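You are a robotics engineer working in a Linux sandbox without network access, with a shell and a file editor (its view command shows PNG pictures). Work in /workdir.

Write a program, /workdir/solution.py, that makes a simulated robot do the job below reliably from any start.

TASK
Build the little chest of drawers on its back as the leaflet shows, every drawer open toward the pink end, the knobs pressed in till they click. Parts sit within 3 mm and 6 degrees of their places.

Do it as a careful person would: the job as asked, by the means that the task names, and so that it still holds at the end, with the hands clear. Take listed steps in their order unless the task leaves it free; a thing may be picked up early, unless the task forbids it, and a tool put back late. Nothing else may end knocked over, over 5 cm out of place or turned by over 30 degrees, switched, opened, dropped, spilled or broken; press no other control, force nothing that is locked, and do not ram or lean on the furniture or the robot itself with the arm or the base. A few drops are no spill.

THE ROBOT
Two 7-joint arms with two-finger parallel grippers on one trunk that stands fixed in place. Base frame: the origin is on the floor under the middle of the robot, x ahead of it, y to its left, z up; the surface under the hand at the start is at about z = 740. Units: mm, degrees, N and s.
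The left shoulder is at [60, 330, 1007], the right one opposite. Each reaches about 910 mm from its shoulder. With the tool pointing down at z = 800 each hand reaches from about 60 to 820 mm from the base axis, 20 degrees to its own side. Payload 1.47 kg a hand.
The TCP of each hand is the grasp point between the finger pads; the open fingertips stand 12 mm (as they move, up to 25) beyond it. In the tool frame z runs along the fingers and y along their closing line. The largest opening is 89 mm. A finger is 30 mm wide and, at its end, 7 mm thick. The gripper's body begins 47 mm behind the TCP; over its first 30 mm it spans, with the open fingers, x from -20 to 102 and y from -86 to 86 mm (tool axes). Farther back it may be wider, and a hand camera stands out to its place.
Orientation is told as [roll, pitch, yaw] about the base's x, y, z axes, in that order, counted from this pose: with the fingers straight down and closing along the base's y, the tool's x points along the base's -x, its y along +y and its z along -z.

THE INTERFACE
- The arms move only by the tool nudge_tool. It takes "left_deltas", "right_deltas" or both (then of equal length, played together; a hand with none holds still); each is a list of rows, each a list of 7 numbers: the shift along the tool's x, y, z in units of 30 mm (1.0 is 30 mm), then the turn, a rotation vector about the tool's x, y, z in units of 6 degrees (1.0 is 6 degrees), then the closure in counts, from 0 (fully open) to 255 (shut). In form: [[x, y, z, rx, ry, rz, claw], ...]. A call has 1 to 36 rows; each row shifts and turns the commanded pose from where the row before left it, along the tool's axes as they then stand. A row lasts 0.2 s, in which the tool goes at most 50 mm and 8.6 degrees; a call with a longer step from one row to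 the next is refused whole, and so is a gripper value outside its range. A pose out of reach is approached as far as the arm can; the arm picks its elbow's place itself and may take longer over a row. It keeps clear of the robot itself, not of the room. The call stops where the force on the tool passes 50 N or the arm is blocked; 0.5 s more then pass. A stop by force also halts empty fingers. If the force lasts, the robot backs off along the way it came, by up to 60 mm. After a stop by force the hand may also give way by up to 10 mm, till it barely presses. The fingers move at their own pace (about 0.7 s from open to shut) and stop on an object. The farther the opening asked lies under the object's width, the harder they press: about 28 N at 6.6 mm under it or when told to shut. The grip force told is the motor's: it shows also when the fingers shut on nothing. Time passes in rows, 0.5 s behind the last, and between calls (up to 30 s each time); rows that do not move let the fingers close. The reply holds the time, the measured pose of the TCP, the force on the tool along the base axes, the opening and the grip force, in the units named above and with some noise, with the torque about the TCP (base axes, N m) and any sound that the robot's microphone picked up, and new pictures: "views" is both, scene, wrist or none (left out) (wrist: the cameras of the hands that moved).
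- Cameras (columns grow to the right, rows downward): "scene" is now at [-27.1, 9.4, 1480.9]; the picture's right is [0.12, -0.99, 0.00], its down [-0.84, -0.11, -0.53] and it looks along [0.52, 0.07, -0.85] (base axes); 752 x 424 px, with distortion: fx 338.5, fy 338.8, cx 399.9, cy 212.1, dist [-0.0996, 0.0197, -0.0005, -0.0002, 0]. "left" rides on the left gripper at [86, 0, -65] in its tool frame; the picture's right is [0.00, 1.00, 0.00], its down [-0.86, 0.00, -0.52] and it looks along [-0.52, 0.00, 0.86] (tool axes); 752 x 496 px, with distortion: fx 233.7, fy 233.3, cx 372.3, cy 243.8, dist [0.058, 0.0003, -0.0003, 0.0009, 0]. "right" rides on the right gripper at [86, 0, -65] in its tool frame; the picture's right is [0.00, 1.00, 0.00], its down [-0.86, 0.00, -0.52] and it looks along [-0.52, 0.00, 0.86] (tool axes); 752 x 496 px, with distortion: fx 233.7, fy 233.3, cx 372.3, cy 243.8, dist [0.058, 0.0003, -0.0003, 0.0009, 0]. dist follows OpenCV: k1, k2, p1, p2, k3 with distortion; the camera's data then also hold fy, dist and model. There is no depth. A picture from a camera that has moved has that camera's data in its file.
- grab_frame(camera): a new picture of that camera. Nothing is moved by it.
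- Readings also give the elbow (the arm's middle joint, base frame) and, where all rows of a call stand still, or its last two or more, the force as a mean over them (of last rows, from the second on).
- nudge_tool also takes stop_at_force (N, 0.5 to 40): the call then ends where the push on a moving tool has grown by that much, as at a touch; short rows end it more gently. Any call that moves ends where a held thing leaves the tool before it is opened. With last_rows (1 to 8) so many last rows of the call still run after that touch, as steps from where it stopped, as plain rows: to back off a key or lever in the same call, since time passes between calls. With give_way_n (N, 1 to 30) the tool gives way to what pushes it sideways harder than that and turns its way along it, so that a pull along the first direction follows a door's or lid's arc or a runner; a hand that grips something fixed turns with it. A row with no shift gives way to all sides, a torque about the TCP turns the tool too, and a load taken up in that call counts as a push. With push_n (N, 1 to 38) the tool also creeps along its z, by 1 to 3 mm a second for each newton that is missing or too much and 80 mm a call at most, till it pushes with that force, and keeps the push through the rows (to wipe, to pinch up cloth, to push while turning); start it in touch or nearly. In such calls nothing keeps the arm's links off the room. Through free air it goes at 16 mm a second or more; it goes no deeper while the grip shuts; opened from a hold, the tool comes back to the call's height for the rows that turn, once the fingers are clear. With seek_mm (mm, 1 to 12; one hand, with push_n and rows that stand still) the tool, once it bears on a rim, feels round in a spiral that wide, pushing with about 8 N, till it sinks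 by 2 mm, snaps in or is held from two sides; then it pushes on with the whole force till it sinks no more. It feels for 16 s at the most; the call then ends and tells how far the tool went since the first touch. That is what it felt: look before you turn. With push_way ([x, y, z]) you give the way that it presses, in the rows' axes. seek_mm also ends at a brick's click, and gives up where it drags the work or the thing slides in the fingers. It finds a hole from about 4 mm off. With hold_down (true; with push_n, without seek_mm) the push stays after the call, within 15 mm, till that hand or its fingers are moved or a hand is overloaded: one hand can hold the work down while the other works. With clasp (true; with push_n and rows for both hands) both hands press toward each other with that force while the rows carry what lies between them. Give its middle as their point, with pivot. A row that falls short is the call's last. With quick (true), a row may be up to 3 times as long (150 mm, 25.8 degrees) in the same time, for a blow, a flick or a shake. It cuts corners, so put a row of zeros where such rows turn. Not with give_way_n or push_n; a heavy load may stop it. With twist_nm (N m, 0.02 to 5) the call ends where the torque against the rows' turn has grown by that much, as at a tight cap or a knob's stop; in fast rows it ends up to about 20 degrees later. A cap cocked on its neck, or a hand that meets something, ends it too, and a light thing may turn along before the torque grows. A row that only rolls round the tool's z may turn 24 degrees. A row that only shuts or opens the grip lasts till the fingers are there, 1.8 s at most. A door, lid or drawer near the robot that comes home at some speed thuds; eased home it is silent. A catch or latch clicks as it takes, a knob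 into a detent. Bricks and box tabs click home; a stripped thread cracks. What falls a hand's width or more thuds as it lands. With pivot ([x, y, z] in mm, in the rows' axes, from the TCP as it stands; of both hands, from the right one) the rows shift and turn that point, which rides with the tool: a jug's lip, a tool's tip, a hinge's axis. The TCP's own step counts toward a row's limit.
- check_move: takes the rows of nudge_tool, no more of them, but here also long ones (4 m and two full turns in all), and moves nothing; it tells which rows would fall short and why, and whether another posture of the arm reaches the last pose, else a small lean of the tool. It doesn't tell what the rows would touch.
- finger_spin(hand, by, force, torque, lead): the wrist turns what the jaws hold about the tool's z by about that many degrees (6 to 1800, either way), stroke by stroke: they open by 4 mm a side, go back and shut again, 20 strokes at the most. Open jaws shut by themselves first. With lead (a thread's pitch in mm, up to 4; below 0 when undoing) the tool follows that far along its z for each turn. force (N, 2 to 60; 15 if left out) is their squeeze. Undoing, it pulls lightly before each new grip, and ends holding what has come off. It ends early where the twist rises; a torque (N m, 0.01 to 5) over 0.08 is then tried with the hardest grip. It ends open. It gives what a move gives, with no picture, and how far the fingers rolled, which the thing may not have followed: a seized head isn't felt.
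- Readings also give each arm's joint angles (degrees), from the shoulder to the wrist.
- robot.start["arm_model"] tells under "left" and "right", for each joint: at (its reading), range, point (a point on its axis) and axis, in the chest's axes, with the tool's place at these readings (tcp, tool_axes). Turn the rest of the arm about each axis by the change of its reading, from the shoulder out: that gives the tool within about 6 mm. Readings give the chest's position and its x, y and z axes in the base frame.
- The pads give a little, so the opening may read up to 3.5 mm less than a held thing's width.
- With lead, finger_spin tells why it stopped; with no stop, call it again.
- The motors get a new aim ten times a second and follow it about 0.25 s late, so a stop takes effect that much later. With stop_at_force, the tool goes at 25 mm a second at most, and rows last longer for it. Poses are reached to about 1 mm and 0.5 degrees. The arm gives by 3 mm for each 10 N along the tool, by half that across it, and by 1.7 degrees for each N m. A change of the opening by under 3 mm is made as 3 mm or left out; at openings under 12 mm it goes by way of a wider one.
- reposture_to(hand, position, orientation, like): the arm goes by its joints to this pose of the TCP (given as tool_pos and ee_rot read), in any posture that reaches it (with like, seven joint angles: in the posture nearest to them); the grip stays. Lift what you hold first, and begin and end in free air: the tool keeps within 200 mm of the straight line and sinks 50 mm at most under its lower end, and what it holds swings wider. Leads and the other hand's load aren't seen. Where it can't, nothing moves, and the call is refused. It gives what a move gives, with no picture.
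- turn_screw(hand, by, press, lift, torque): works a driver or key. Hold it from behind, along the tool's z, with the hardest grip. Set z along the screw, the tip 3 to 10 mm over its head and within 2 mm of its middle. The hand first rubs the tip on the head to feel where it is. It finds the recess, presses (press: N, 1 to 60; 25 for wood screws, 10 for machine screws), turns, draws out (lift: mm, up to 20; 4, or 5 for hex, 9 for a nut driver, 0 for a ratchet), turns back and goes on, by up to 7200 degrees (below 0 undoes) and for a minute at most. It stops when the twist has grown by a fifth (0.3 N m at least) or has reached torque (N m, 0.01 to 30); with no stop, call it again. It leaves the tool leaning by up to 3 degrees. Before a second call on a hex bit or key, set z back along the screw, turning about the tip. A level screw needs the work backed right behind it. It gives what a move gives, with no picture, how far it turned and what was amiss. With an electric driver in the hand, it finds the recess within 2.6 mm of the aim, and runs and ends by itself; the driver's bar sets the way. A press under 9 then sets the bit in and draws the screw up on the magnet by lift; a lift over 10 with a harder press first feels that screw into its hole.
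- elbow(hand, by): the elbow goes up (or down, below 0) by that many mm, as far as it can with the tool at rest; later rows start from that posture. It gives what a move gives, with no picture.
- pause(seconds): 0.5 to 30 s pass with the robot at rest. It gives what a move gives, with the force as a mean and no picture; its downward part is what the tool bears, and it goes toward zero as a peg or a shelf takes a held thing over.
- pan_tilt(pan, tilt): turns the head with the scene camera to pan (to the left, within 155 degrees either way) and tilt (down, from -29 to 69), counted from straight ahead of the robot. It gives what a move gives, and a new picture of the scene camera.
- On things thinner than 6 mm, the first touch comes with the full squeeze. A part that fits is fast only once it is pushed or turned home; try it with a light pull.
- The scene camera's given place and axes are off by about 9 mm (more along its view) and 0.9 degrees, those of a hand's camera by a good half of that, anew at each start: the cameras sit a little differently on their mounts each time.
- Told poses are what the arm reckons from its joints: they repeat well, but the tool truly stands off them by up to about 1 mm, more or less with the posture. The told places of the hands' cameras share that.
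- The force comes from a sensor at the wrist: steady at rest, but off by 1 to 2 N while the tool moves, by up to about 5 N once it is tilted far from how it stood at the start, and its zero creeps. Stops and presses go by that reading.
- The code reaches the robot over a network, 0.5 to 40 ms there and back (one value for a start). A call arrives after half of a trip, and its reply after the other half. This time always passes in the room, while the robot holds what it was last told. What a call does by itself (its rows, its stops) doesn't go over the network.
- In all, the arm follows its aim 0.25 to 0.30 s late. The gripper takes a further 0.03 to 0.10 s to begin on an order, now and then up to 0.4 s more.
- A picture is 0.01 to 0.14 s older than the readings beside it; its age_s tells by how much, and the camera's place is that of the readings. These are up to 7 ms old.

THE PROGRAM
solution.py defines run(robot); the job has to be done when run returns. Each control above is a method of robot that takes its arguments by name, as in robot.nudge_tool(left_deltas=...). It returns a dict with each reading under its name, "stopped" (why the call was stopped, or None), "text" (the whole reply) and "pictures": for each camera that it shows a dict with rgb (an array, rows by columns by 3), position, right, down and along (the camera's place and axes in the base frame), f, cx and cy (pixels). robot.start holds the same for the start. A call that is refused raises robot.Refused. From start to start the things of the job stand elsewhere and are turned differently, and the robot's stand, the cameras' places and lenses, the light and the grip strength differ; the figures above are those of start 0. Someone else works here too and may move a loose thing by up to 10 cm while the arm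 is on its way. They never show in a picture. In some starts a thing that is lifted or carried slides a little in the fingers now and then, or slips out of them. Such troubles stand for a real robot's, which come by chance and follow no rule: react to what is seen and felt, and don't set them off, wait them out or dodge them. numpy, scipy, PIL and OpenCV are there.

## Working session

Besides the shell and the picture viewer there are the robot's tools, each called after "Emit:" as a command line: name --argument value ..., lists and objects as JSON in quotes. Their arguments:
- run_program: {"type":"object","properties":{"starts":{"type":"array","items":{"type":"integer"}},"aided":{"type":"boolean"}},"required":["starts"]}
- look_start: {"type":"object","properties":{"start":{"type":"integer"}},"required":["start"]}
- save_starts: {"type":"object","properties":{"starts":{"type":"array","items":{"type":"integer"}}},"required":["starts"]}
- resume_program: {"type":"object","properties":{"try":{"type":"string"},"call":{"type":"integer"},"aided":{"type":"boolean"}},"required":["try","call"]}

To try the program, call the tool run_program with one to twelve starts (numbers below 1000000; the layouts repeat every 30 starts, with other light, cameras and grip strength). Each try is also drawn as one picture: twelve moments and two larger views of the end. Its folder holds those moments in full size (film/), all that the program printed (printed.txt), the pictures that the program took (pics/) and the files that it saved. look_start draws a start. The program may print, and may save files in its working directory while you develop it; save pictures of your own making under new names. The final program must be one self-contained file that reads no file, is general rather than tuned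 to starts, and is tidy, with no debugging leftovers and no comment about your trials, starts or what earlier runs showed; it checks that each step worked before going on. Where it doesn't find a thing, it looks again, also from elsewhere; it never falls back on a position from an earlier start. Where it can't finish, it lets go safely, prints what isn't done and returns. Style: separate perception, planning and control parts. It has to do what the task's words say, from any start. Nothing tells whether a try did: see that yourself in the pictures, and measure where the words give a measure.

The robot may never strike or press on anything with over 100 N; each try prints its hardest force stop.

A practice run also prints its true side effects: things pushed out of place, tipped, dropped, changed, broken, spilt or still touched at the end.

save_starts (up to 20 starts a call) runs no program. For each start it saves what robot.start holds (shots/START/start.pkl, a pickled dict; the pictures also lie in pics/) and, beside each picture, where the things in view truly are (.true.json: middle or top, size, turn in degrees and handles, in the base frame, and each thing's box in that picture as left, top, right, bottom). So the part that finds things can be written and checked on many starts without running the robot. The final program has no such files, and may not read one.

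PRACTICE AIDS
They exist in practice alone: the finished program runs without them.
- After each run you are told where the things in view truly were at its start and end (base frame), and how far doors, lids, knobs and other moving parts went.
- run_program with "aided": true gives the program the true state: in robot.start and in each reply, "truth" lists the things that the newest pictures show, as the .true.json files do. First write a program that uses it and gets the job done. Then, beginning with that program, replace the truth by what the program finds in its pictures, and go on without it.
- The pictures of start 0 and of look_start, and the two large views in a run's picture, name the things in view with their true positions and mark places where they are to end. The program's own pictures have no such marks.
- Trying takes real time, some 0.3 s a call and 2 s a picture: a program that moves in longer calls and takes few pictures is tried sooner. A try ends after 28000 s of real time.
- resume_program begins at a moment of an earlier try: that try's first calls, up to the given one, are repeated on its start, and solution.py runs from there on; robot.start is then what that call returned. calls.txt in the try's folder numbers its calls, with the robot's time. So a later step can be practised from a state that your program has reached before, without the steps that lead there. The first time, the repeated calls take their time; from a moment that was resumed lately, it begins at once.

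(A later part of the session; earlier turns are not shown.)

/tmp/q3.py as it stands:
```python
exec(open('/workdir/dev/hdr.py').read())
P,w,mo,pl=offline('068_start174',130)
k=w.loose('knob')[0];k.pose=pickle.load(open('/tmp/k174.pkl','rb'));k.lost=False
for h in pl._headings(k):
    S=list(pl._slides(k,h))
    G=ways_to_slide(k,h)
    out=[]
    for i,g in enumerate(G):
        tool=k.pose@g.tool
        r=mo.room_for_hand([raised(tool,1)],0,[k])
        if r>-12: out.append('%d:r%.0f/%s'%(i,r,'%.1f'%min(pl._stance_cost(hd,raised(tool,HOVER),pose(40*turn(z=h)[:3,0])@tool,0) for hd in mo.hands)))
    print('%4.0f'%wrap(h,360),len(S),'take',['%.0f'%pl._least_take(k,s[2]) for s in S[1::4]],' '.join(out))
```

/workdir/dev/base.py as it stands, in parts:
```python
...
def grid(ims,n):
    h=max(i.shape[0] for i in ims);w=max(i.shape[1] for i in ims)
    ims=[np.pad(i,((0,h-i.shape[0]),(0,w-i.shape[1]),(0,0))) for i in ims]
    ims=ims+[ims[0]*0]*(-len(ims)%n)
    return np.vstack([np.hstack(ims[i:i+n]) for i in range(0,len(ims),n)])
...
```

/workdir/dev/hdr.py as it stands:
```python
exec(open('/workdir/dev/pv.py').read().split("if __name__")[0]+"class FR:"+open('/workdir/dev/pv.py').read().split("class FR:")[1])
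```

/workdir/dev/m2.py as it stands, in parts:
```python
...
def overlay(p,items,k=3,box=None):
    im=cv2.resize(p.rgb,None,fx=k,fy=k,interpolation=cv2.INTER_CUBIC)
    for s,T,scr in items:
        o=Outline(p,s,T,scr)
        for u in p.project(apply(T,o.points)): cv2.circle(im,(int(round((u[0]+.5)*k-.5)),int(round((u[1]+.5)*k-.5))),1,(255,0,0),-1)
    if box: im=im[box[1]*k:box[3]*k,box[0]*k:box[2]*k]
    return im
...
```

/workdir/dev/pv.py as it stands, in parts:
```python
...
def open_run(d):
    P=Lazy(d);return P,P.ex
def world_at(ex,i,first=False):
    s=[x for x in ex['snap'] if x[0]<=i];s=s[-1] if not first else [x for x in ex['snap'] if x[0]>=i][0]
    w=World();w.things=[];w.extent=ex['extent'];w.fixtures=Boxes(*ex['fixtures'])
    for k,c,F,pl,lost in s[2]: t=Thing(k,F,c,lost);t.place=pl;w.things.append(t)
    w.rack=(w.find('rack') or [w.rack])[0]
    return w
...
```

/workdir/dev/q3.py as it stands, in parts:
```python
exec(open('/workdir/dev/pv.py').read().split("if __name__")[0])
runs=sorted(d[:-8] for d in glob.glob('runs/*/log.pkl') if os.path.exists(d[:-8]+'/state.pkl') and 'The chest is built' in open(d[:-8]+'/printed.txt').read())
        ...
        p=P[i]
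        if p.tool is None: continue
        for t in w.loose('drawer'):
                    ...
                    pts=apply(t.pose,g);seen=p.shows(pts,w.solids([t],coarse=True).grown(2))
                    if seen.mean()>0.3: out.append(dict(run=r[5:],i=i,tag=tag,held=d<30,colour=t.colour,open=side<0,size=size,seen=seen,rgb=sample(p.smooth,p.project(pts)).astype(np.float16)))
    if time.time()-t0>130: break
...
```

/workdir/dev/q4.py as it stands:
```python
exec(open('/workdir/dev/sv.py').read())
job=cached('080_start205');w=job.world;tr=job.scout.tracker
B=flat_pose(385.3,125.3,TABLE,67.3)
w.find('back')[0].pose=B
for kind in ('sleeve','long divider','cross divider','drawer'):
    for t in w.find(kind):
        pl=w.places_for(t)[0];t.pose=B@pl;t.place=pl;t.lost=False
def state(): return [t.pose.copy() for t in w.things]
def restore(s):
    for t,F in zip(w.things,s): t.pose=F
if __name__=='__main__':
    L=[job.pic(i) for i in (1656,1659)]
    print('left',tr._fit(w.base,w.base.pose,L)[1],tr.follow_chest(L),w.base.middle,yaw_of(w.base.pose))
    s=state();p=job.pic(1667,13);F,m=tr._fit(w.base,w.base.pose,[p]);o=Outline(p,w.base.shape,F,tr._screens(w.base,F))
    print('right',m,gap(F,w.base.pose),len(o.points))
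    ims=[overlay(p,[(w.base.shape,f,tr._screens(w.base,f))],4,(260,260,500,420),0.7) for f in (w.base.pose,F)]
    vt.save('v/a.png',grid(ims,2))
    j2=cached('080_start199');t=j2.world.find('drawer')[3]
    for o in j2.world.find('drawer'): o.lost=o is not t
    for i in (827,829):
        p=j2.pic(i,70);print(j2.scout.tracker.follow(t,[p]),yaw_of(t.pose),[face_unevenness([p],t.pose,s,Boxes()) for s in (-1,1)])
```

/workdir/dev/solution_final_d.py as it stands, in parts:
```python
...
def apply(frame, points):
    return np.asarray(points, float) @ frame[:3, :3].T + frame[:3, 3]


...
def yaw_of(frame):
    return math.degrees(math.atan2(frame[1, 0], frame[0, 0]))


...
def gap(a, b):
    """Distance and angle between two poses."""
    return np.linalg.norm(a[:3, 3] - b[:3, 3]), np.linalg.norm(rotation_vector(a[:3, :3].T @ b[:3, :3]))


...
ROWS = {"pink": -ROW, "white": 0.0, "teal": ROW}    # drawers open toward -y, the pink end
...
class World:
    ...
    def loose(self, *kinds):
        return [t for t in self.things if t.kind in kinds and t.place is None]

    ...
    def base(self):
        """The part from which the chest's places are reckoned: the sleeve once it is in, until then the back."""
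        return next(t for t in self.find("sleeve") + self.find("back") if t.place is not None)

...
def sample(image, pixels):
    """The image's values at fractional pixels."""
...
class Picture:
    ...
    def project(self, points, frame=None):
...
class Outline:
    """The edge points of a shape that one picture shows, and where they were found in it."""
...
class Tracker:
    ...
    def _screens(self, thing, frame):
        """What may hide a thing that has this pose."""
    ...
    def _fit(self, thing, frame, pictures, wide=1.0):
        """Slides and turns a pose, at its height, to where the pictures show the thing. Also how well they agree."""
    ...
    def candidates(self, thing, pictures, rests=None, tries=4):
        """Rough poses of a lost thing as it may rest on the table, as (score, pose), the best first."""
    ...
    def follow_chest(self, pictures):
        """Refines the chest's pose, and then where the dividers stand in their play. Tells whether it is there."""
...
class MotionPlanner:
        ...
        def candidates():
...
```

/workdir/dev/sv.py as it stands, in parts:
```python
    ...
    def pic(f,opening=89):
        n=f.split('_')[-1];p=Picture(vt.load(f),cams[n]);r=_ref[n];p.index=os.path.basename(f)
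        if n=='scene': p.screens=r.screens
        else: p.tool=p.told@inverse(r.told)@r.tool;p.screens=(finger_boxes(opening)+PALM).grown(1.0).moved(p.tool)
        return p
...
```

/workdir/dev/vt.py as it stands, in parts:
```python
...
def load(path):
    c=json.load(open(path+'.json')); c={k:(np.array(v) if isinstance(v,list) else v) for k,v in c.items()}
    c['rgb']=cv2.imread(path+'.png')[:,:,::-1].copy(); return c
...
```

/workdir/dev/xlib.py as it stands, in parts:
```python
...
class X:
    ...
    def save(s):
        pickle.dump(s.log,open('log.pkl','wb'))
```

View /workdir/v/a.png

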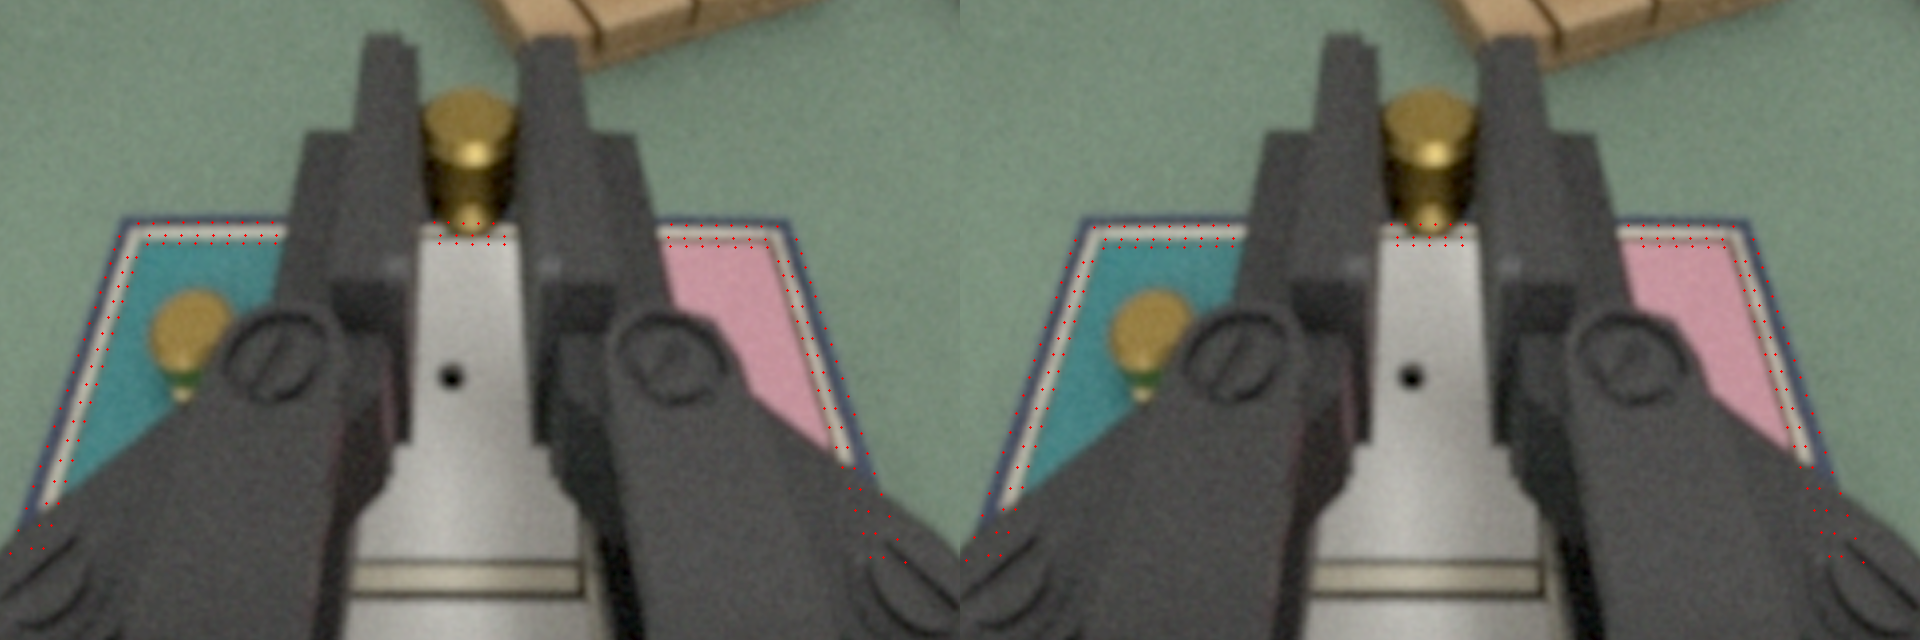

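```bash
cd /workdir && sed -n 1,92p src/40_parts.py && cat > dev/q5.py <<'E'
exec(open('/workdir/dev/q4.py').read().split("if __name__")[0])
L=[job.pic(i) for i in (527,531,534)]
print('left',tr._fit(w.base,w.base.pose,L)[1],tr.follow_chest(L),w.base.middle,yaw_of(w.base.pose))
s=state();ims=[]
for i in (456,458,516,601,657):
    restore(s);p=job.pic(i,13);F,m=tr._fit(w.base,w.base.pose,[p]);o=Outline(p,w.base.shape,F,tr._screens(w.base,F))
    print('right',i,m,gap(F,w.base.pose),len(o.points));ims.append(overlay(p,[(w.base.shape,F,tr._screens(w.base,F))],2,(230,240,530,440),0.7))
for ids in ((527,531,534),(541,544,547),(549,552,558),(561,565),(569,572,561,565)):
    restore(s);L=[job.pic(i) for i in ids];t0=time.time()
    c=tr.candidates(w.base,L);print(ids,[(round(sc,2),F[:2,3].round(),round(yaw_of(F)),round(tr._fit(w.base,F,L,1.4)[1],2)) for sc,F in c],round(time.time()-t0))
vt.save('v/a.png',grid(ims,3))
E
python3 dev/q5.py; cat /tmp/f0.txt /tmp/f1.txt
```

```text
# ======================================================================================
# Perception: finding the parts, and calibrating the cameras on them
# ======================================================================================

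# How each kind of part can rest: its pose over a spot of the table, and the yaw after which it looks the same.
UPRIGHT, IN_RACK = (shift(z=TABLE), 180), (shift(z=TABLE + RACK_FLOOR), 180)
FLAT = shift(z=TABLE + 1.5) @ turn(x=90) @ shift(z=-DEPTH / 2), 180
RESTS = {
    "back": [UPRIGHT],
    "sleeve": [UPRIGHT],
    "long divider": [IN_RACK, FLAT],
    "cross divider": [IN_RACK, FLAT],
    "drawer": [UPRIGHT, (shift(z=TABLE + 19) @ turn(x=90) @ shift(z=-DEPTH / 2), 180),
               (shift(z=TABLE + 27) @ turn(y=90) @ shift(z=-DEPTH / 2), 180)],
    "knob": [(shift(z=TABLE + KNOB_RADIUS) @ turn(y=-90), 360), (shift(z=TABLE + KNOB_TOP) @ turn(x=180), 1)],
}


def paints_of(kind, colour=None):
    return {"back": ["gold"], "sleeve": ["blue", "board"], "drawer": [colour], "strip": ["wood"],
            "knob": ["brass", "mirroring brass", "glinting brass"]}.get(kind, ["board"])


def nearest_views(pictures, point, count, radius=0.0):
    """The sharpest pictures among those that show the point, or a place that far beside it."""
    places = point + radius * np.array([(x, y, 0) for x in (-1, 0, 1) for y in (-1, 0, 1)])
    showing = [p for p in pictures if p.shows(places).any()]
    return sorted(showing, key=lambda p: np.linalg.norm(p.eye - point) / p.focal[0])[:count]


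def match_silhouette(pictures, shape, paints, frame, reach, yaws, others, cell=None):
    """Slides and turns a resting shape until its silhouette best fills the paint. Gives its pose and score, up to 1."""
    middle = apply(frame, shape.middle)
    cell = cell or min(np.linalg.norm(shape.half) / 20, 2.5)
    turned = [pose(middle) @ turn(z=yaw) @ pose(-middle) @ frame for yaw in yaws]
    span = math.ceil(reach / cell)
    total, weight = (np.zeros((len(turned), 2 * span + 1, 2 * span + 1)) for _ in range(2))
    for picture in pictures:
        rays = np.array([apply(f, shape.pieces) for f in turned]) - picture.eye
        if rays[..., 2].max() > -15:
            continue
        shadows = (picture.eye + rays * ((middle[2] - picture.eye[2]) / rays[..., 2:]) - middle)[..., :2] / cell
        size = math.ceil(np.abs(shadows).max()) + 5
        if size > 130:
            continue
        points = Grid.around(middle, (size + span) * cell - 1e-6, cell).at(middle[2])
        paint, seen = (m.astype(np.float32) for m in picture.witness(points, paints, picture.open_pixels(others)))
        for k, shadow in enumerate(shadows):
            inside = np.zeros((2 * size + 1, 2 * size + 1), np.uint8)
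            for piece in shadow:
                hull = cv2.convexHull(np.round((piece[:, ::-1] + size) * 16).astype(np.int32))
                cv2.fillConvexPoly(inside, hull, 1, cv2.LINE_8, 4)
            ring = cv2.dilate(inside, cv2.getStructuringElement(cv2.MORPH_ELLIPSE, (7, 7))) - inside
            inside, ring = np.float32(inside / inside.sum()), np.float32(ring / ring.sum())
            visible = cv2.matchTemplate(seen, inside, cv2.TM_CCORR)
            total[k] += cv2.matchTemplate(paint, 2 * inside - 0.6 * ring, cv2.TM_CCORR) - visible
            weight[k] += visible
    k, i, j = np.unravel_index(total.argmax(), total.shape)
    return shift((i - span) * cell, (j - span) * cell) @ turned[k], total[k, i, j] / max(weight[k, i, j], 0.7)


def likely_spots(pictures, shape, paints, rest, world, others, count):
    """Places on the table where the pictures agree on the paint, the likeliest first."""
    size = np.sort(np.abs(rest[:3, :3]) @ shape.half)[1] * 2
    grid = Grid(min(size / 4, 6.0))
    points = grid.at(apply(rest, shape.middle)[2])
    paint, seen = tally(pictures, points, paints, others)
    usable = world.on_table(points) & (world.fixtures.distance(points.reshape(-1, 3)).reshape(seen.shape) > 5)
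    width, share = max(2, round(0.8 * size / grid.cell)), (paint / (seen + 0.2)) ** 2
    merit = (ndimage.uniform_filter(share, width) - 0.9 * ndimage.uniform_filter(share, 3 * width)) * usable
    spots = []
    while merit.max() > 0.04 and len(spots) < count:
        spots.append(points.reshape(-1, 3)[merit.argmax()])
        merit[np.linalg.norm(points - spots[-1], axis=2) < 0.9 * size] = 0
    return spots


def search(pictures, shape, paints, rests, world, skip, tries):
    """Poses of a shape that rests on the table and is none of the things known, as (score, pose), the best first."""
    others = world.solids(skip).grown(1.5)
    found = []
    for rest, period in rests:
        radius = np.linalg.norm(shape.half)
        yaws = np.arange(0, period, np.clip(240 / radius, 3, 15))
        for spot in likely_spots(pictures, shape, paints[:1], rest, world, others, tries):
            frame, views = shift(*(spot - apply(rest, shape.middle))) @ rest, nearest_views(pictures, spot, 4)
            frame, score = match_silhouette(views, shape, paints, frame, 0.6 * radius, yaws, others)
            found.append((score, frame))
    return sorted(found, key=lambda f: -f[0])


left 0.8280632411067194 True [385.34 125.44 773.  ] 67.21432884172097
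right 456 0.5956284153005464 (np.float64(0.5205285365894691), np.float64(0.30173027923676426)) 180
right 458 0.5659574468085107 (np.float64(0.8494386838994732), np.float64(0.45151442731056507)) 231
right 516 0.0 (np.float64(0.0), np.float64(0.0)) 169
right 601 0.6342857142857142 (np.float64(2.2412550478559123), np.float64(0.12866157941544515)) 171
right 657 0.0 (np.float64(0.0), np.float64(0.0)) 171
(527, 531, 534) [(np.float64(0.57), array([680.,  23.]), 0, 0.28), (np.float64(0.52), array([683., 238.]), 99, 0.2)] 1
(541, 544, 547) [(np.float64(0.56), array([678.,  23.]), 177, 0.26), (np.float64(0.53), array([683., 238.]), 99, 0.21)] 1
(549, 552, 558) [(np.float64(0.54), array([ 736., -130.]), 27, 0.34), (np.float64(0.46), array([ 857., -422.]), 18, 0.31), (np.float64(0.41), array([400., 124.]), 156, 0.32)] 2
(561, 565) [(np.float64(0.67), array([392., 126.]), 66, 0.67), (np.float64(0.58), array([683., 219.]), 0, 0.47)] 1
(569, 572, 561, 565) [(np.float64(0.73), array([680., 221.]), 0, 0.33), (np.float64(0.68), array([392., 123.]), 66, 0.65)] 2
```

View /workdir/v/a.png

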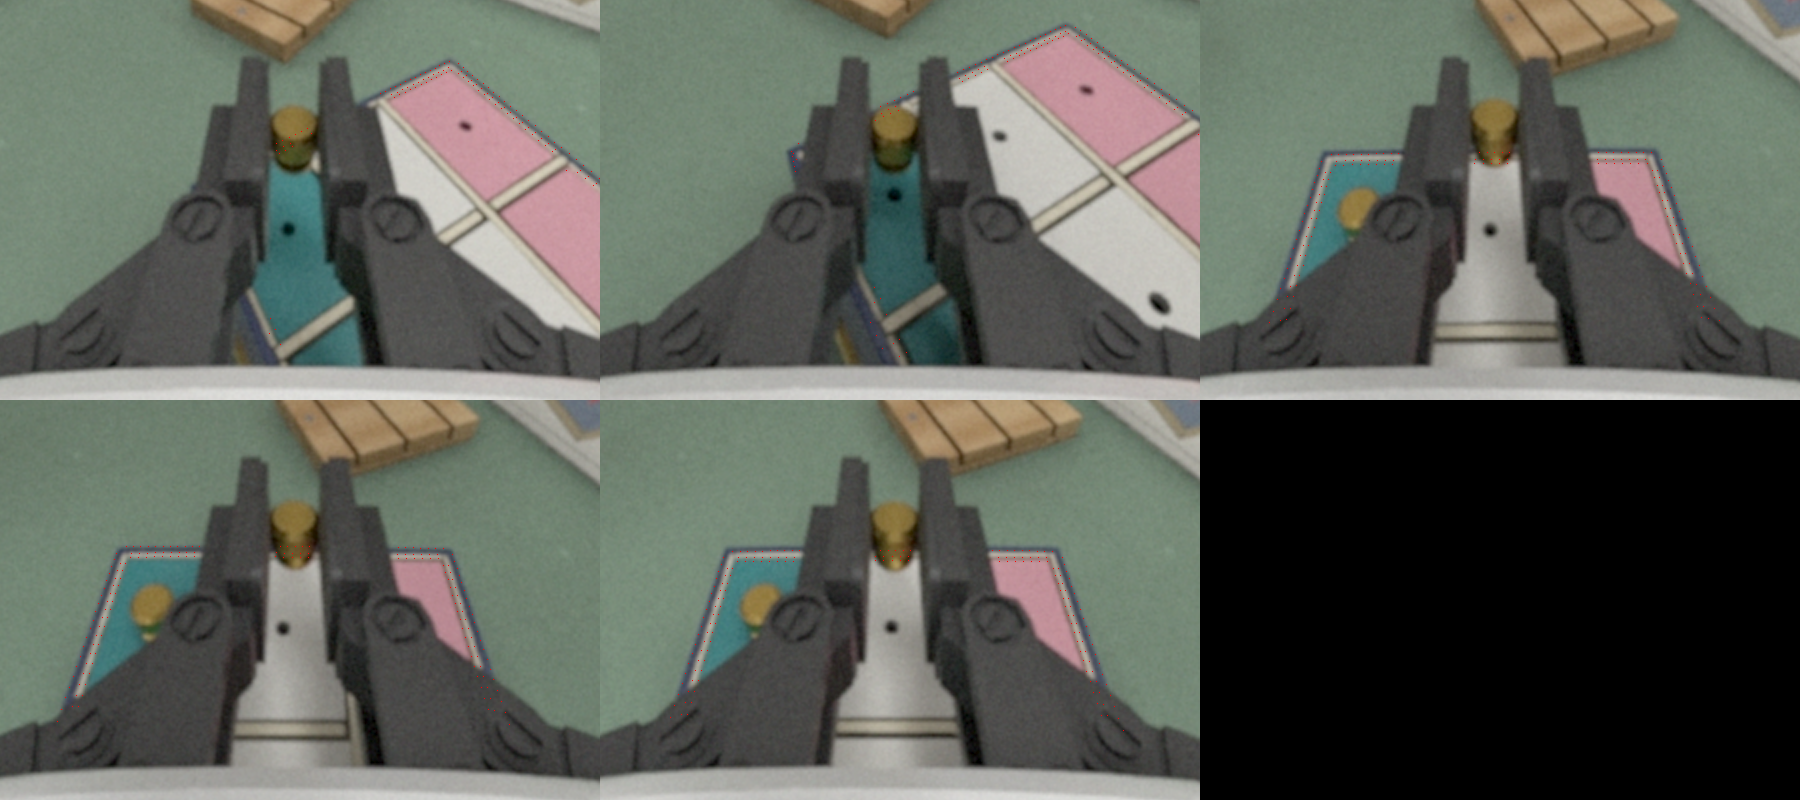

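```bash
cd /workdir && sleep 60; cat /tmp/f0.txt /tmp/f1.txt; pgrep -f q3.py; grep -n "nearest_views\|\.missed\|_looks" src/*.py | cut -c1-190; sed -n 185,222p src/60_move_planning.py
```

```text
46
926 runs/037_start4
46
891 runs/037_start3
src/25_world.py:11:        self.shape, self.lost, self.troubles, self.missed, self.shoves = SHAPES[kind], lost, 0, [], []
src/40_parts.py:25:def nearest_views(pictures, point, count, radius=0.0):
src/40_parts.py:87:            frame, views = shift(*(spot - apply(rest, shape.middle))) @ rest, nearest_views(pictures, spot, 4)
src/45_tracking.py:102:        views = nearest_views(pictures, apply(frame, shape.middle), 4, 0.7 * shape.half[1])
src/45_tracking.py:155:            thing.missed = []
src/45_tracking.py:159:    def _looks(self, thing):
src/45_tracking.py:181:            views = nearest_views(pictures, thing.middle, 3)
src/45_tracking.py:182:            rough, score = match_silhouette(views, *self._looks(thing), thing.pose, 14,
src/45_tracking.py:196:        found = search(pictures, *self._looks(thing), rests or RESTS[thing.kind], self.world, self._mates(thing), tries)
src/45_tracking.py:248:            boards = top_edges(nearest_views(pictures, spot, 3), spot, others, len(dividers) + 2)
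src/60_move_planning.py:210:            tools, cost = [backed(tool, 3.5 * grip.bears), backed(tool, 25)], grip.cost + 6 * thing.missed.count(grip)
src/60_move_planning.py:213:                cost += 10 - max(room, -20) / 2 + 6 * len(thing.missed)
src/60_move_planning.py:351:            return [(builder(taker, second)[0] + second.cost + 6 * thing.missed.count(second), second)
src/60_move_planning.py:358:                back += second.cost + 6 * thing.missed.count(second) + 7
src/60_move_planning.py:500:        moves = [Move("build in", cost + 50 * thing.missed.count(grip), thing, hand, grip, place=place)]
src/60_move_planning.py:501:        if cost == math.inf or grip in thing.missed:
src/60_move_planning.py:516:        return sorted(moves, key=lambda move: move.cost)[len(thing.missed) % len(moves)] if moves else None
src/85_fitter.py:53:            thing.missed.append(grip)
src/85_fitter.py:58:        thing.missed = []
src/85_fitter.py:100:        thing.pose, thing.missed = move.spot, []
src/85_fitter.py:130:        thing.pose, thing.lost, thing.missed = move.spot, True, []
src/85_fitter.py:152:            thing.missed.append(second)
src/85_fitter.py:157:        move.hand, move.grip, thing.missed = taker, second, []
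src/85_fitter.py:215:        move.thing.missed.append(move.grip)
src/85_fitter.py:239:        thing.missed.append(move.grip)
src/85_fitter.py:321:            move.thing.missed.append(move.second or move.grip)
class MovePlanner:
    """Chooses the next move."""

    def __init__(self, world, motion):
        self.world, self.motion = world, motion
        self._stances = {}

    def _stance_cost(self, hand, first, last, opening):
        """The cost of the arm's posture for going from one pose to the other; poses within a few mm share it."""
        key = hand.side, tuple(np.round(np.r_[first[:3], last[:3]] / (0.05, 0.05, 0.05, 5)).ravel())
        if key not in self._stances:
            self._stances[key] = self.motion.stance(hand, [first, last], opening)[1]
        return self._stances[key]

    def _takes(self, thing, frame, grips, hands=None, daring=False, slack=math.inf):
        """The cost of each hand and grip that can take the thing from that pose, or leave it there.

        Grips that cost over `slack` more than the best are left out. The clutter is known only roughly, and errs
        on the large side: if `daring`, the fingers may feel their way into it, and graze what is next to a thing
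        that has given trouble."""
        costs, needed = {}, -0.5 if daring and thing.troubles else 1
        for grip in sorted(grips, key=lambda grip: grip.cost):
            tool = frame @ grip.tool
            if tool[2, 2] > -0.5 or grip.cost > min(costs.values(), default=math.inf) + slack:
                continue
            tools, cost = [backed(tool, 3.5 * grip.bears), backed(tool, 25)], grip.cost + 6 * thing.missed.count(grip)
            room = self.motion.room_for_hand(tools, grip.opening, [thing])
            if daring and room <= 1:
                cost += 10 - max(room, -20) / 2 + 6 * len(thing.missed)
                room = self.motion.room_for_hand(tools, grip.opening, [thing], clutter=False)
            for hand in (hands or self.motion.hands) if room > needed else ():
                more = self._stance_cost(hand, backed(tool, HOVER), tool, grip.opening) + (max(7 - room, 0) / 3) ** 2
                if more < math.inf:
                    costs[hand, grip] = cost + more
        return costs

    def _least_take(self, thing, frame):
        return min(self._takes(thing, frame, GRIPS[thing.kind], slack=0).values(), default=math.inf)
```

```bash
cd /workdir && cat > dev/q6.py <<'E'
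import pickle,numpy as np,cv2
np.set_printoptions(suppress=True,precision=3,linewidth=170)
D=pickle.load(open('cache/faces0.pkl','rb'))+pickle.load(open('cache/faces1.pkl','rb'))
G=np.stack(np.meshgrid(np.arange(-22,23,2.0),[19.0],np.arange(8,53,2.0)),-1).reshape(-1,3);u,v=G[:,0]/22,(G[:,2]-30)/22
def stat(d,deg):
    light=cv2.blur(np.log(d['rgb'].astype(np.float32).sum(1)+6).reshape(23,23),(3,3)).ravel()
    m=cv2.erode(d['seen'].reshape(23,23).astype(np.uint8),np.ones((3,3))).ravel()>0
    A=np.array([u**i*v**j for i in range(deg+1) for j in range(deg+1-i)]).T[m]
    return np.std(light[m]-A@np.linalg.lstsq(A,light[m],rcond=None)[0]) if m.sum()>30 else np.nan
for d in D:
    d['s']=[stat(d,k) for k in (1,2,3)];d['share']=d['seen'].mean()
if __name__=='__main__':
  for name,sel in [('full big',lambda d:d['share']>.95 and d['size']>.3 and not d['held']),('full mid',lambda d:d['share']>.95 and .18<d['size']<=.3),('full small',lambda d:d['share']>.95 and .13<d['size']<=.18),('part>.7',lambda d:.7<d['share']<=.95 and d['size']>.13 and not d['held']),('part>.5',lambda d:.5<d['share']<=.7 and d['size']>.13 and not d['held']),('held',lambda d:d['held'])]:
    print('==',name)
    for k in range(3):
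        o=np.array([d['s'][k] for d in D if sel(d) and d['open']]);c=np.array([d['s'][k] for d in D if sel(d) and not d['open']])
        print(' deg',k+1,'shut',len(c),np.percentile(c,[50,90,98,100]),'open',len(o),np.percentile(o,[0,2,10,50]))
E
python3 dev/q6.py
```

```text
== full big
 deg 1 shut 467 [0.03  0.073 0.142 0.268] open 752 [0.006 0.029 0.105 0.202]
 deg 2 shut 467 [0.013 0.051 0.112 0.21 ] open 752 [0.005 0.013 0.067 0.18 ]
 deg 3 shut 467 [0.011 0.033 0.068 0.134] open 752 [0.004 0.011 0.055 0.137]
== full mid
 deg 1 shut 142 [0.038 0.131 0.186 0.315] open 106 [0.02  0.024 0.104 0.18 ]
 deg 2 shut 142 [0.025 0.087 0.117 0.215] open 106 [0.014 0.017 0.074 0.151]
 deg 3 shut 142 [0.018 0.051 0.089 0.124] open 106 [0.012 0.015 0.049 0.098]
== full small
 deg 1 shut 67 [0.066 0.143 0.164 0.263] open 65 [0.016 0.035 0.083 0.168]
 deg 2 shut 67 [0.044 0.086 0.13  0.214] open 65 [0.011 0.023 0.057 0.121]
 deg 3 shut 67 [0.027 0.059 0.075 0.168] open 65 [0.01  0.016 0.035 0.083]
== part>.7
 deg 1 shut 36 [0.047 0.16  0.257 0.327] open 48 [0.012 0.018 0.049 0.253]
 deg 2 shut 36 [0.037 0.132 0.19  0.215] open 48 [0.008 0.011 0.034 0.17 ]
 deg 3 shut 36 [0.025 0.069 0.165 0.207] open 48 [0.007 0.009 0.027 0.126]
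== part>.5
 deg 1 shut 20 [0.042 0.181 0.25  0.283] open 16 [0.015 0.017 0.021 0.18 ]
 deg 2 shut 20 [0.03  0.096 0.145 0.17 ] open 16 [0.007 0.007 0.011 0.11 ]
 deg 3 shut 20 [0.025 0.077 0.108 0.126] open 16 [0.006 0.006 0.01  0.067]
== heldTraceback (most recent call last):
  File "/workdir/dev/q6.py", line 17, in <module>
    print(' deg',k+1,'shut',len(c),np.percentile(c,[50,90,98,100]),'open',len(o),np.percentile(o,[0,2,10,50]))
                                   ~~~~~~~~~~~~~^^^^^^^^^^^^^^^^^^
    return _quantile_unchecked(
        a, q, axis, out, overwrite_input, method, keepdims, weights)
    return _ureduce(a,
                    func=_quantile_ureduce_func,
    ...<5 lines>...
                    overwrite_input=overwrite_input,
                    method=method)
    r = func(a, **kwargs)
    result = _quantile(arr,
                       quantiles=q,
    ...<2 lines>...
                       out=out,
                       weights=wgt)
    slices_having_nans = np.isnan(arr[-1, ...])
                                  ~~~^^^^^^^^^
IndexError: index -1 is out of bounds for axis 0 with size 0
```

```bash
cd /workdir && sed -i 's/        if p.tool is None: continue/        if p.tool is None: continue\n        p.camera.correction=P.cams[p.name][0]/; s/held=d<30/held=d<45/' dev/q3.py && (python3 dev/q3.py 0 & python3 dev/q3.py 1; wait) && python3 dev/q6.py
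```

```text
46
890 runs/037_start3
46
930 runs/037_start4
== full big
 deg 1 shut 339 [0.031 0.04  0.045 0.056] open 415 [0.025 0.043 0.093 0.146]
 deg 2 shut 339 [0.012 0.017 0.022 0.027] open 415 [0.009 0.027 0.054 0.122]
 deg 3 shut 339 [0.01  0.014 0.017 0.02 ] open 415 [0.008 0.019 0.046 0.096]
== full mid
 deg 1 shut 142 [0.027 0.034 0.042 0.084] open 103 [0.015 0.021 0.076 0.151]
 deg 2 shut 142 [0.012 0.018 0.028 0.077] open 103 [0.009 0.012 0.048 0.131]
 deg 3 shut 142 [0.011 0.015 0.019 0.044] open 103 [0.009 0.01  0.034 0.091]
== full small
 deg 1 shut 70 [0.021 0.031 0.037 0.073] open 67 [0.016 0.023 0.089 0.134]
 deg 2 shut 70 [0.013 0.021 0.028 0.043] open 67 [0.012 0.014 0.049 0.106]
 deg 3 shut 70 [0.011 0.014 0.018 0.021] open 67 [0.01  0.011 0.035 0.08 ]
== part>.7
 deg 1 shut 40 [0.025 0.046 0.074 0.08 ] open 45 [0.012 0.013 0.02  0.156]
 deg 2 shut 40 [0.012 0.035 0.049 0.055] open 45 [0.009 0.01  0.013 0.117]
 deg 3 shut 40 [0.01  0.023 0.03  0.031] open 45 [0.007 0.008 0.01  0.1  ]
== part>.5
 deg 1 shut 24 [0.023 0.042 0.045 0.048] open 19 [0.01  0.012 0.017 0.028]
 deg 2 shut 24 [0.011 0.021 0.029 0.033] open 19 [0.008 0.008 0.011 0.023]
 deg 3 shut 24 [0.009 0.015 0.02  0.023] open 19 [0.006 0.006 0.008 0.019]
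== held
 deg 1 shut 122 [0.008 0.019 0.026 0.035] open 342 [0.006 0.025 0.157 0.218]
 deg 2 shut 122 [0.006 0.012 0.021 0.025] open 342 [0.005 0.009 0.139 0.213]
 deg 3 shut 122 [0.005 0.009 0.016 0.017] open 342 [0.004 0.009 0.113 0.158]
```

```bash
cd /workdir && cat > dev/q7.py <<'E'
exec(open('/workdir/dev/pv.py').read().split("if __name__")[0])
exec(open('dev/q6.py').read().split("if __name__")[0])
for col in ROWS:
  for name,sel in [('full big',lambda d:d['share']>.95 and d['size']>.3 and not d['held']),('full small',lambda d:d['share']>.95 and .13<d['size']<=.3),('part',lambda d:.5<d['share']<=.95 and d['size']>.13 and not d['held']),('held',lambda d:d['held'])]:
    o=np.array([d['s'][1] for d in D if sel(d) and d['open'] and d['colour']==col]);c=np.array([d['s'][1] for d in D if sel(d) and not d['open'] and d['colour']==col])
    print(col,name,'shut',len(c),np.percentile(c,[50,90,98,100]),'open',len(o),np.percentile(o,[0,2,10,50]))
print('held share',np.percentile([d['share'] for d in D if d['held']],[0,10,50]),np.percentile([d['size'] for d in D if d['held']],[0,10,50,100]))
bad=sorted([d for d in D if d['open'] and d['held']],key=lambda d:d['s'][1])[:16:2]+sorted([d for d in D if d['open'] and not d['held'] and d['share']>.95 and d['size']>.2],key=lambda d:d['s'][1])[:24:2]+sorted([d for d in D if not d['open'] and d['share']>.7 and d['size']>.13],key=lambda d:-d['s'][1])[:4]
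ims=[]
for d in bad:
    P,ex=open_run('runs/'+d['run']);p=P[d['i']];p.camera.correction=P.cams[p.name][0];w=world_at(ex,max(d['i'],ex['snap'][0][0]))
    g=G*(1,-1 if d['open'] else 1,1)
    t=min([t for t in w.loose('drawer') if t.colour==d['colour']],key=lambda t:np.abs(sample(p.smooth,p.project(apply(t.pose,g)))-d['rgb']).mean())
    c=p.project(t.middle);r=int(np.abs(p.project(t.skin)-c).max()+8)
    im=cv2.resize(cv2.getRectSubPix(p.rgb,(2*r,2*r),tuple(map(float,c))),(210,210),interpolation=cv2.INTER_CUBIC)
    cv2.putText(im,f"{d['run'][:3]}/{d['run'][9:]} {d['i']} {'open' if d['open'] else 'shut'} {d['s'][1]:.3f}",(2,12),0,0.45,(255,0,0),1);ims.append(im)
vt.save('v/a.png',grid(ims,8))
E
python3 dev/q7.py
```

```text
pink full big shut 132 [0.012 0.017 0.019 0.022] open 122 [0.009 0.014 0.04  0.088]
pink full small shut 77 [0.012 0.017 0.032 0.077] open 49 [0.011 0.012 0.04  0.1  ]
pink part shut 27 [0.011 0.015 0.016 0.016] open 12 [0.009 0.01  0.013 0.139]
pink held shut 51 [0.006 0.01  0.02  0.022] open 143 [0.096 0.136 0.194 0.213]
white full big shut 120 [0.011 0.015 0.02  0.022] open 124 [0.014 0.038 0.048 0.091]
white full small shut 70 [0.012 0.016 0.029 0.032] open 59 [0.014 0.048 0.057 0.101]
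white part shut 18 [0.011 0.018 0.031 0.035] open 10 [0.008 0.008 0.011 0.112]
white held shut 43 [0.006 0.013 0.018 0.018] open 74 [0.105 0.114 0.132 0.189]
teal full big shut 87 [0.014 0.02  0.024 0.027] open 169 [0.027 0.064 0.102 0.171]
teal full small shut 65 [0.014 0.022 0.027 0.028] open 62 [0.009 0.012 0.059 0.171]
teal part shut 19 [0.017 0.047 0.052 0.055] open 42 [0.008 0.01  0.012 0.047]
teal held shut 28 [0.007 0.017 0.025 0.025] open 125 [0.005 0.008 0.011 0.271]
held share [1. 1. 1.] [0.868 1.007 1.083 1.228]
```

View /workdir/v/a.png

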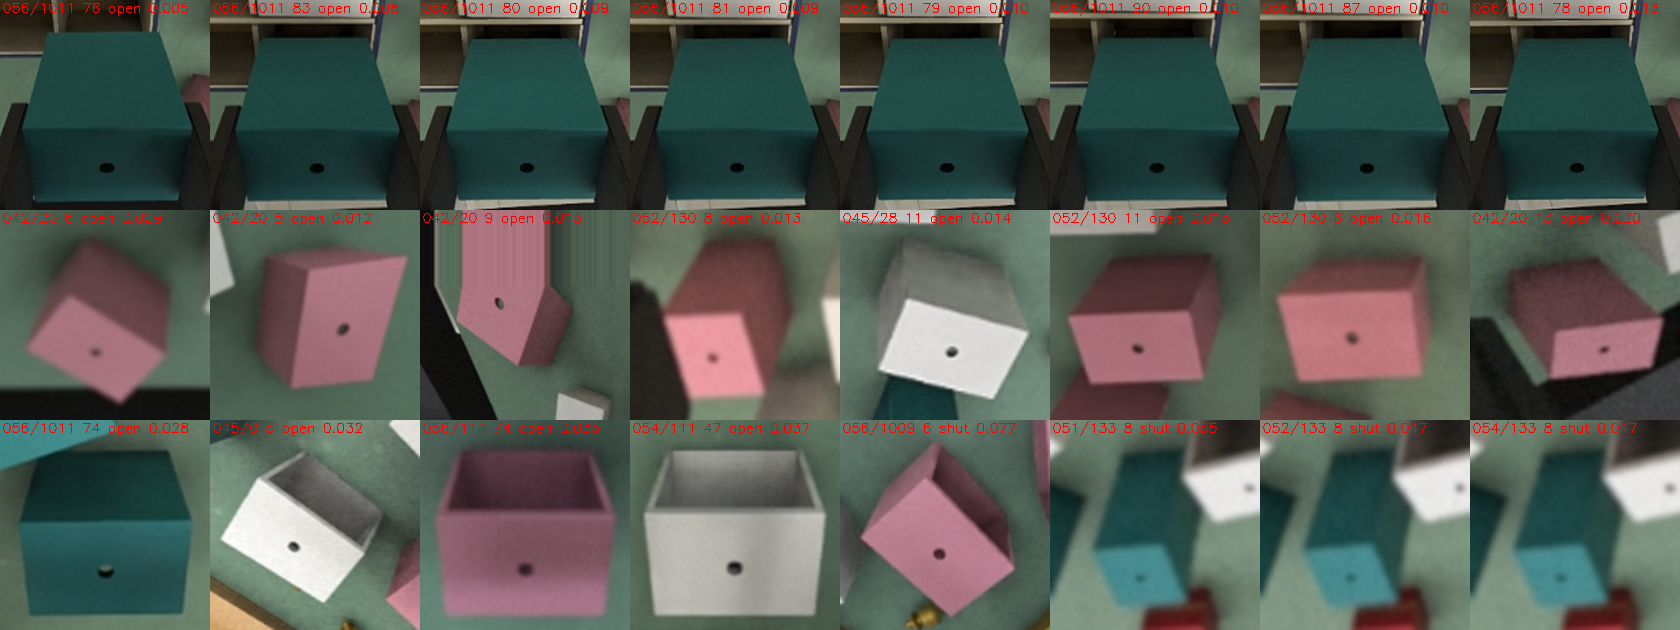

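```bash
cd /workdir && cat > /tmp/a.py <<'E'
exec(open('dev/q6.py').read().split("if __name__")[0])
import collections
print(collections.Counter((d['run'],d['colour'],d['tag']) for d in D if d['open'] and d['s'][1]<0.024 and d['share']>.7 and d['size']>.13))
bad={(d['run'],d['colour']) for d in D if d['open'] and d['s'][1]<0.02 and d['share']>.7 and d['size']>.13}
C=[d for d in D if (d['run'],d['colour']) not in bad]
for a,b in ((.13,.2),(.2,.3),(.3,.45),(.45,.6),(.6,.75),(.75,.9),(.9,2)):
  for lo,hi in ((.95,1),(.7,.95)):
    o=[d['s'][1] for d in C if a<d['size']<=b and lo<d['share']<=hi and d['open']];c=[d['s'][1] for d in C if a<d['size']<=b and lo<d['share']<=hi and not d['open']]
    if o and c: print(a,b,lo,'shut',len(c),np.percentile(c,[50,90,100]),'open',len(o),np.percentile(o,[0,5,50]))
E
python3 /tmp/a.py; sed -n 9,21p src/50_motion_planning.py; sed -n 118,125p src/50_motion_planning.py; cat dev/edit.py; cat build.sh; grep -h "PLAN build in .* drawer" runs/0[5-7]*/dev.txt | grep -o " g[0-9]* " | sort | uniq -c
```

```text
Counter({('056_start1011', 'teal', 'follow'): 16, ('042_start20', 'pink', 'survey'): 7, ('054_start97', 'teal', 'survey'): 5, ('052_start130', 'pink', 'survey'): 4, ('056_start1009', 'pink', 'survey'): 3, ('056_start1004', 'teal', 'survey'): 3, ('045_start28', 'white', 'survey'): 3, ('054_start134', 'teal', 'survey'): 2, ('045_start27', 'teal', 'survey'): 2, ('054_start104', 'teal', 'survey'): 2, ('056_start1011', 'teal', 'survey'): 1, ('056_start1011', 'teal', 'held'): 1, ('054_start111', 'teal', 'survey'): 1})
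0.13 0.2 0.95 shut 75 [0.013 0.022 0.043] open 76 [0.041 0.05  0.12 ]
0.13 0.2 0.7 shut 9 [0.034 0.049 0.055] open 3 [0.021 0.024 0.054]
0.2 0.3 0.95 shut 112 [0.012 0.018 0.032] open 68 [0.037 0.053 0.142]
0.2 0.3 0.7 shut 7 [0.01  0.014 0.016] open 4 [0.031 0.032 0.069]
0.3 0.45 0.95 shut 176 [0.012 0.016 0.023] open 108 [0.032 0.055 0.132]
0.3 0.45 0.7 shut 19 [0.012 0.017 0.035] open 16 [0.108 0.114 0.16 ]
0.45 0.6 0.95 shut 78 [0.011 0.018 0.023] open 149 [0.032 0.041 0.103]
0.45 0.6 0.7 shut 2 [0.015 0.015 0.016] open 4 [0.135 0.137 0.152]
0.6 0.75 0.95 shut 5 [0.015 0.017 0.017] open 5 [0.069 0.081 0.131]
0.75 0.9 0.95 shut 49 [0.011 0.018 0.027] open 98 [0.04  0.055 0.132]
0.9 2 0.95 shut 104 [0.006 0.013 0.025] open 289 [0.104 0.139 0.214]
def tool_down(x, y, z, yaw):
    return flat_pose(x, y, z, yaw) @ pose(axes=HAND_DOWN)


def backed(tool, distance):
    return tool @ shift(z=-distance)


def vantage(point, yaw, height, slant):
    """The tool's pose at that height over the table for a picture of a point, seen with that slope from upright."""
    return tool_down(point[0], point[1], TABLE + height, yaw) @ shift(x=slant * (height + 35) - 86)


    def lookout(self, hand, point, yaw, height, slant):
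        """The tool's pose nearest to that vantage which the arm reaches with ease; None if there is none."""
        for share, swing in itertools.product(np.arange(0, 0.6, 0.06), (0, 25, -25)):
            tool = vantage(point + share * (hand.arm.shoulder - point), yaw + swing, height, slant)
            if self.room_for_hand([tool], WIDEST) > 30 and self.stance(hand, [tool])[1] < 3:
                return tool
        return None

def sub(f,a,b,n=1):
    f='/workdir/'+(f if '/' in f else [x for x in __import__('glob').glob('src/*.py',root_dir='/workdir') if x.startswith('src/'+f)][0])
    s=open(f).read();assert s.count(a)>=1,(f,a);assert n==0 or s.count(a)==1,('ambiguous',f,a);open(f,'w').write(s.replace(a,b))
#!/bin/bash
# usage: build.sh [extra dev files appended]
cd /workdir && cat src/*.py "$@" > solution.py && python3 -c "import ast;ast.parse(open('solution.py').read())" && wc -l solution.py
     94  g0 
      1  g14 
     39  g6 
```

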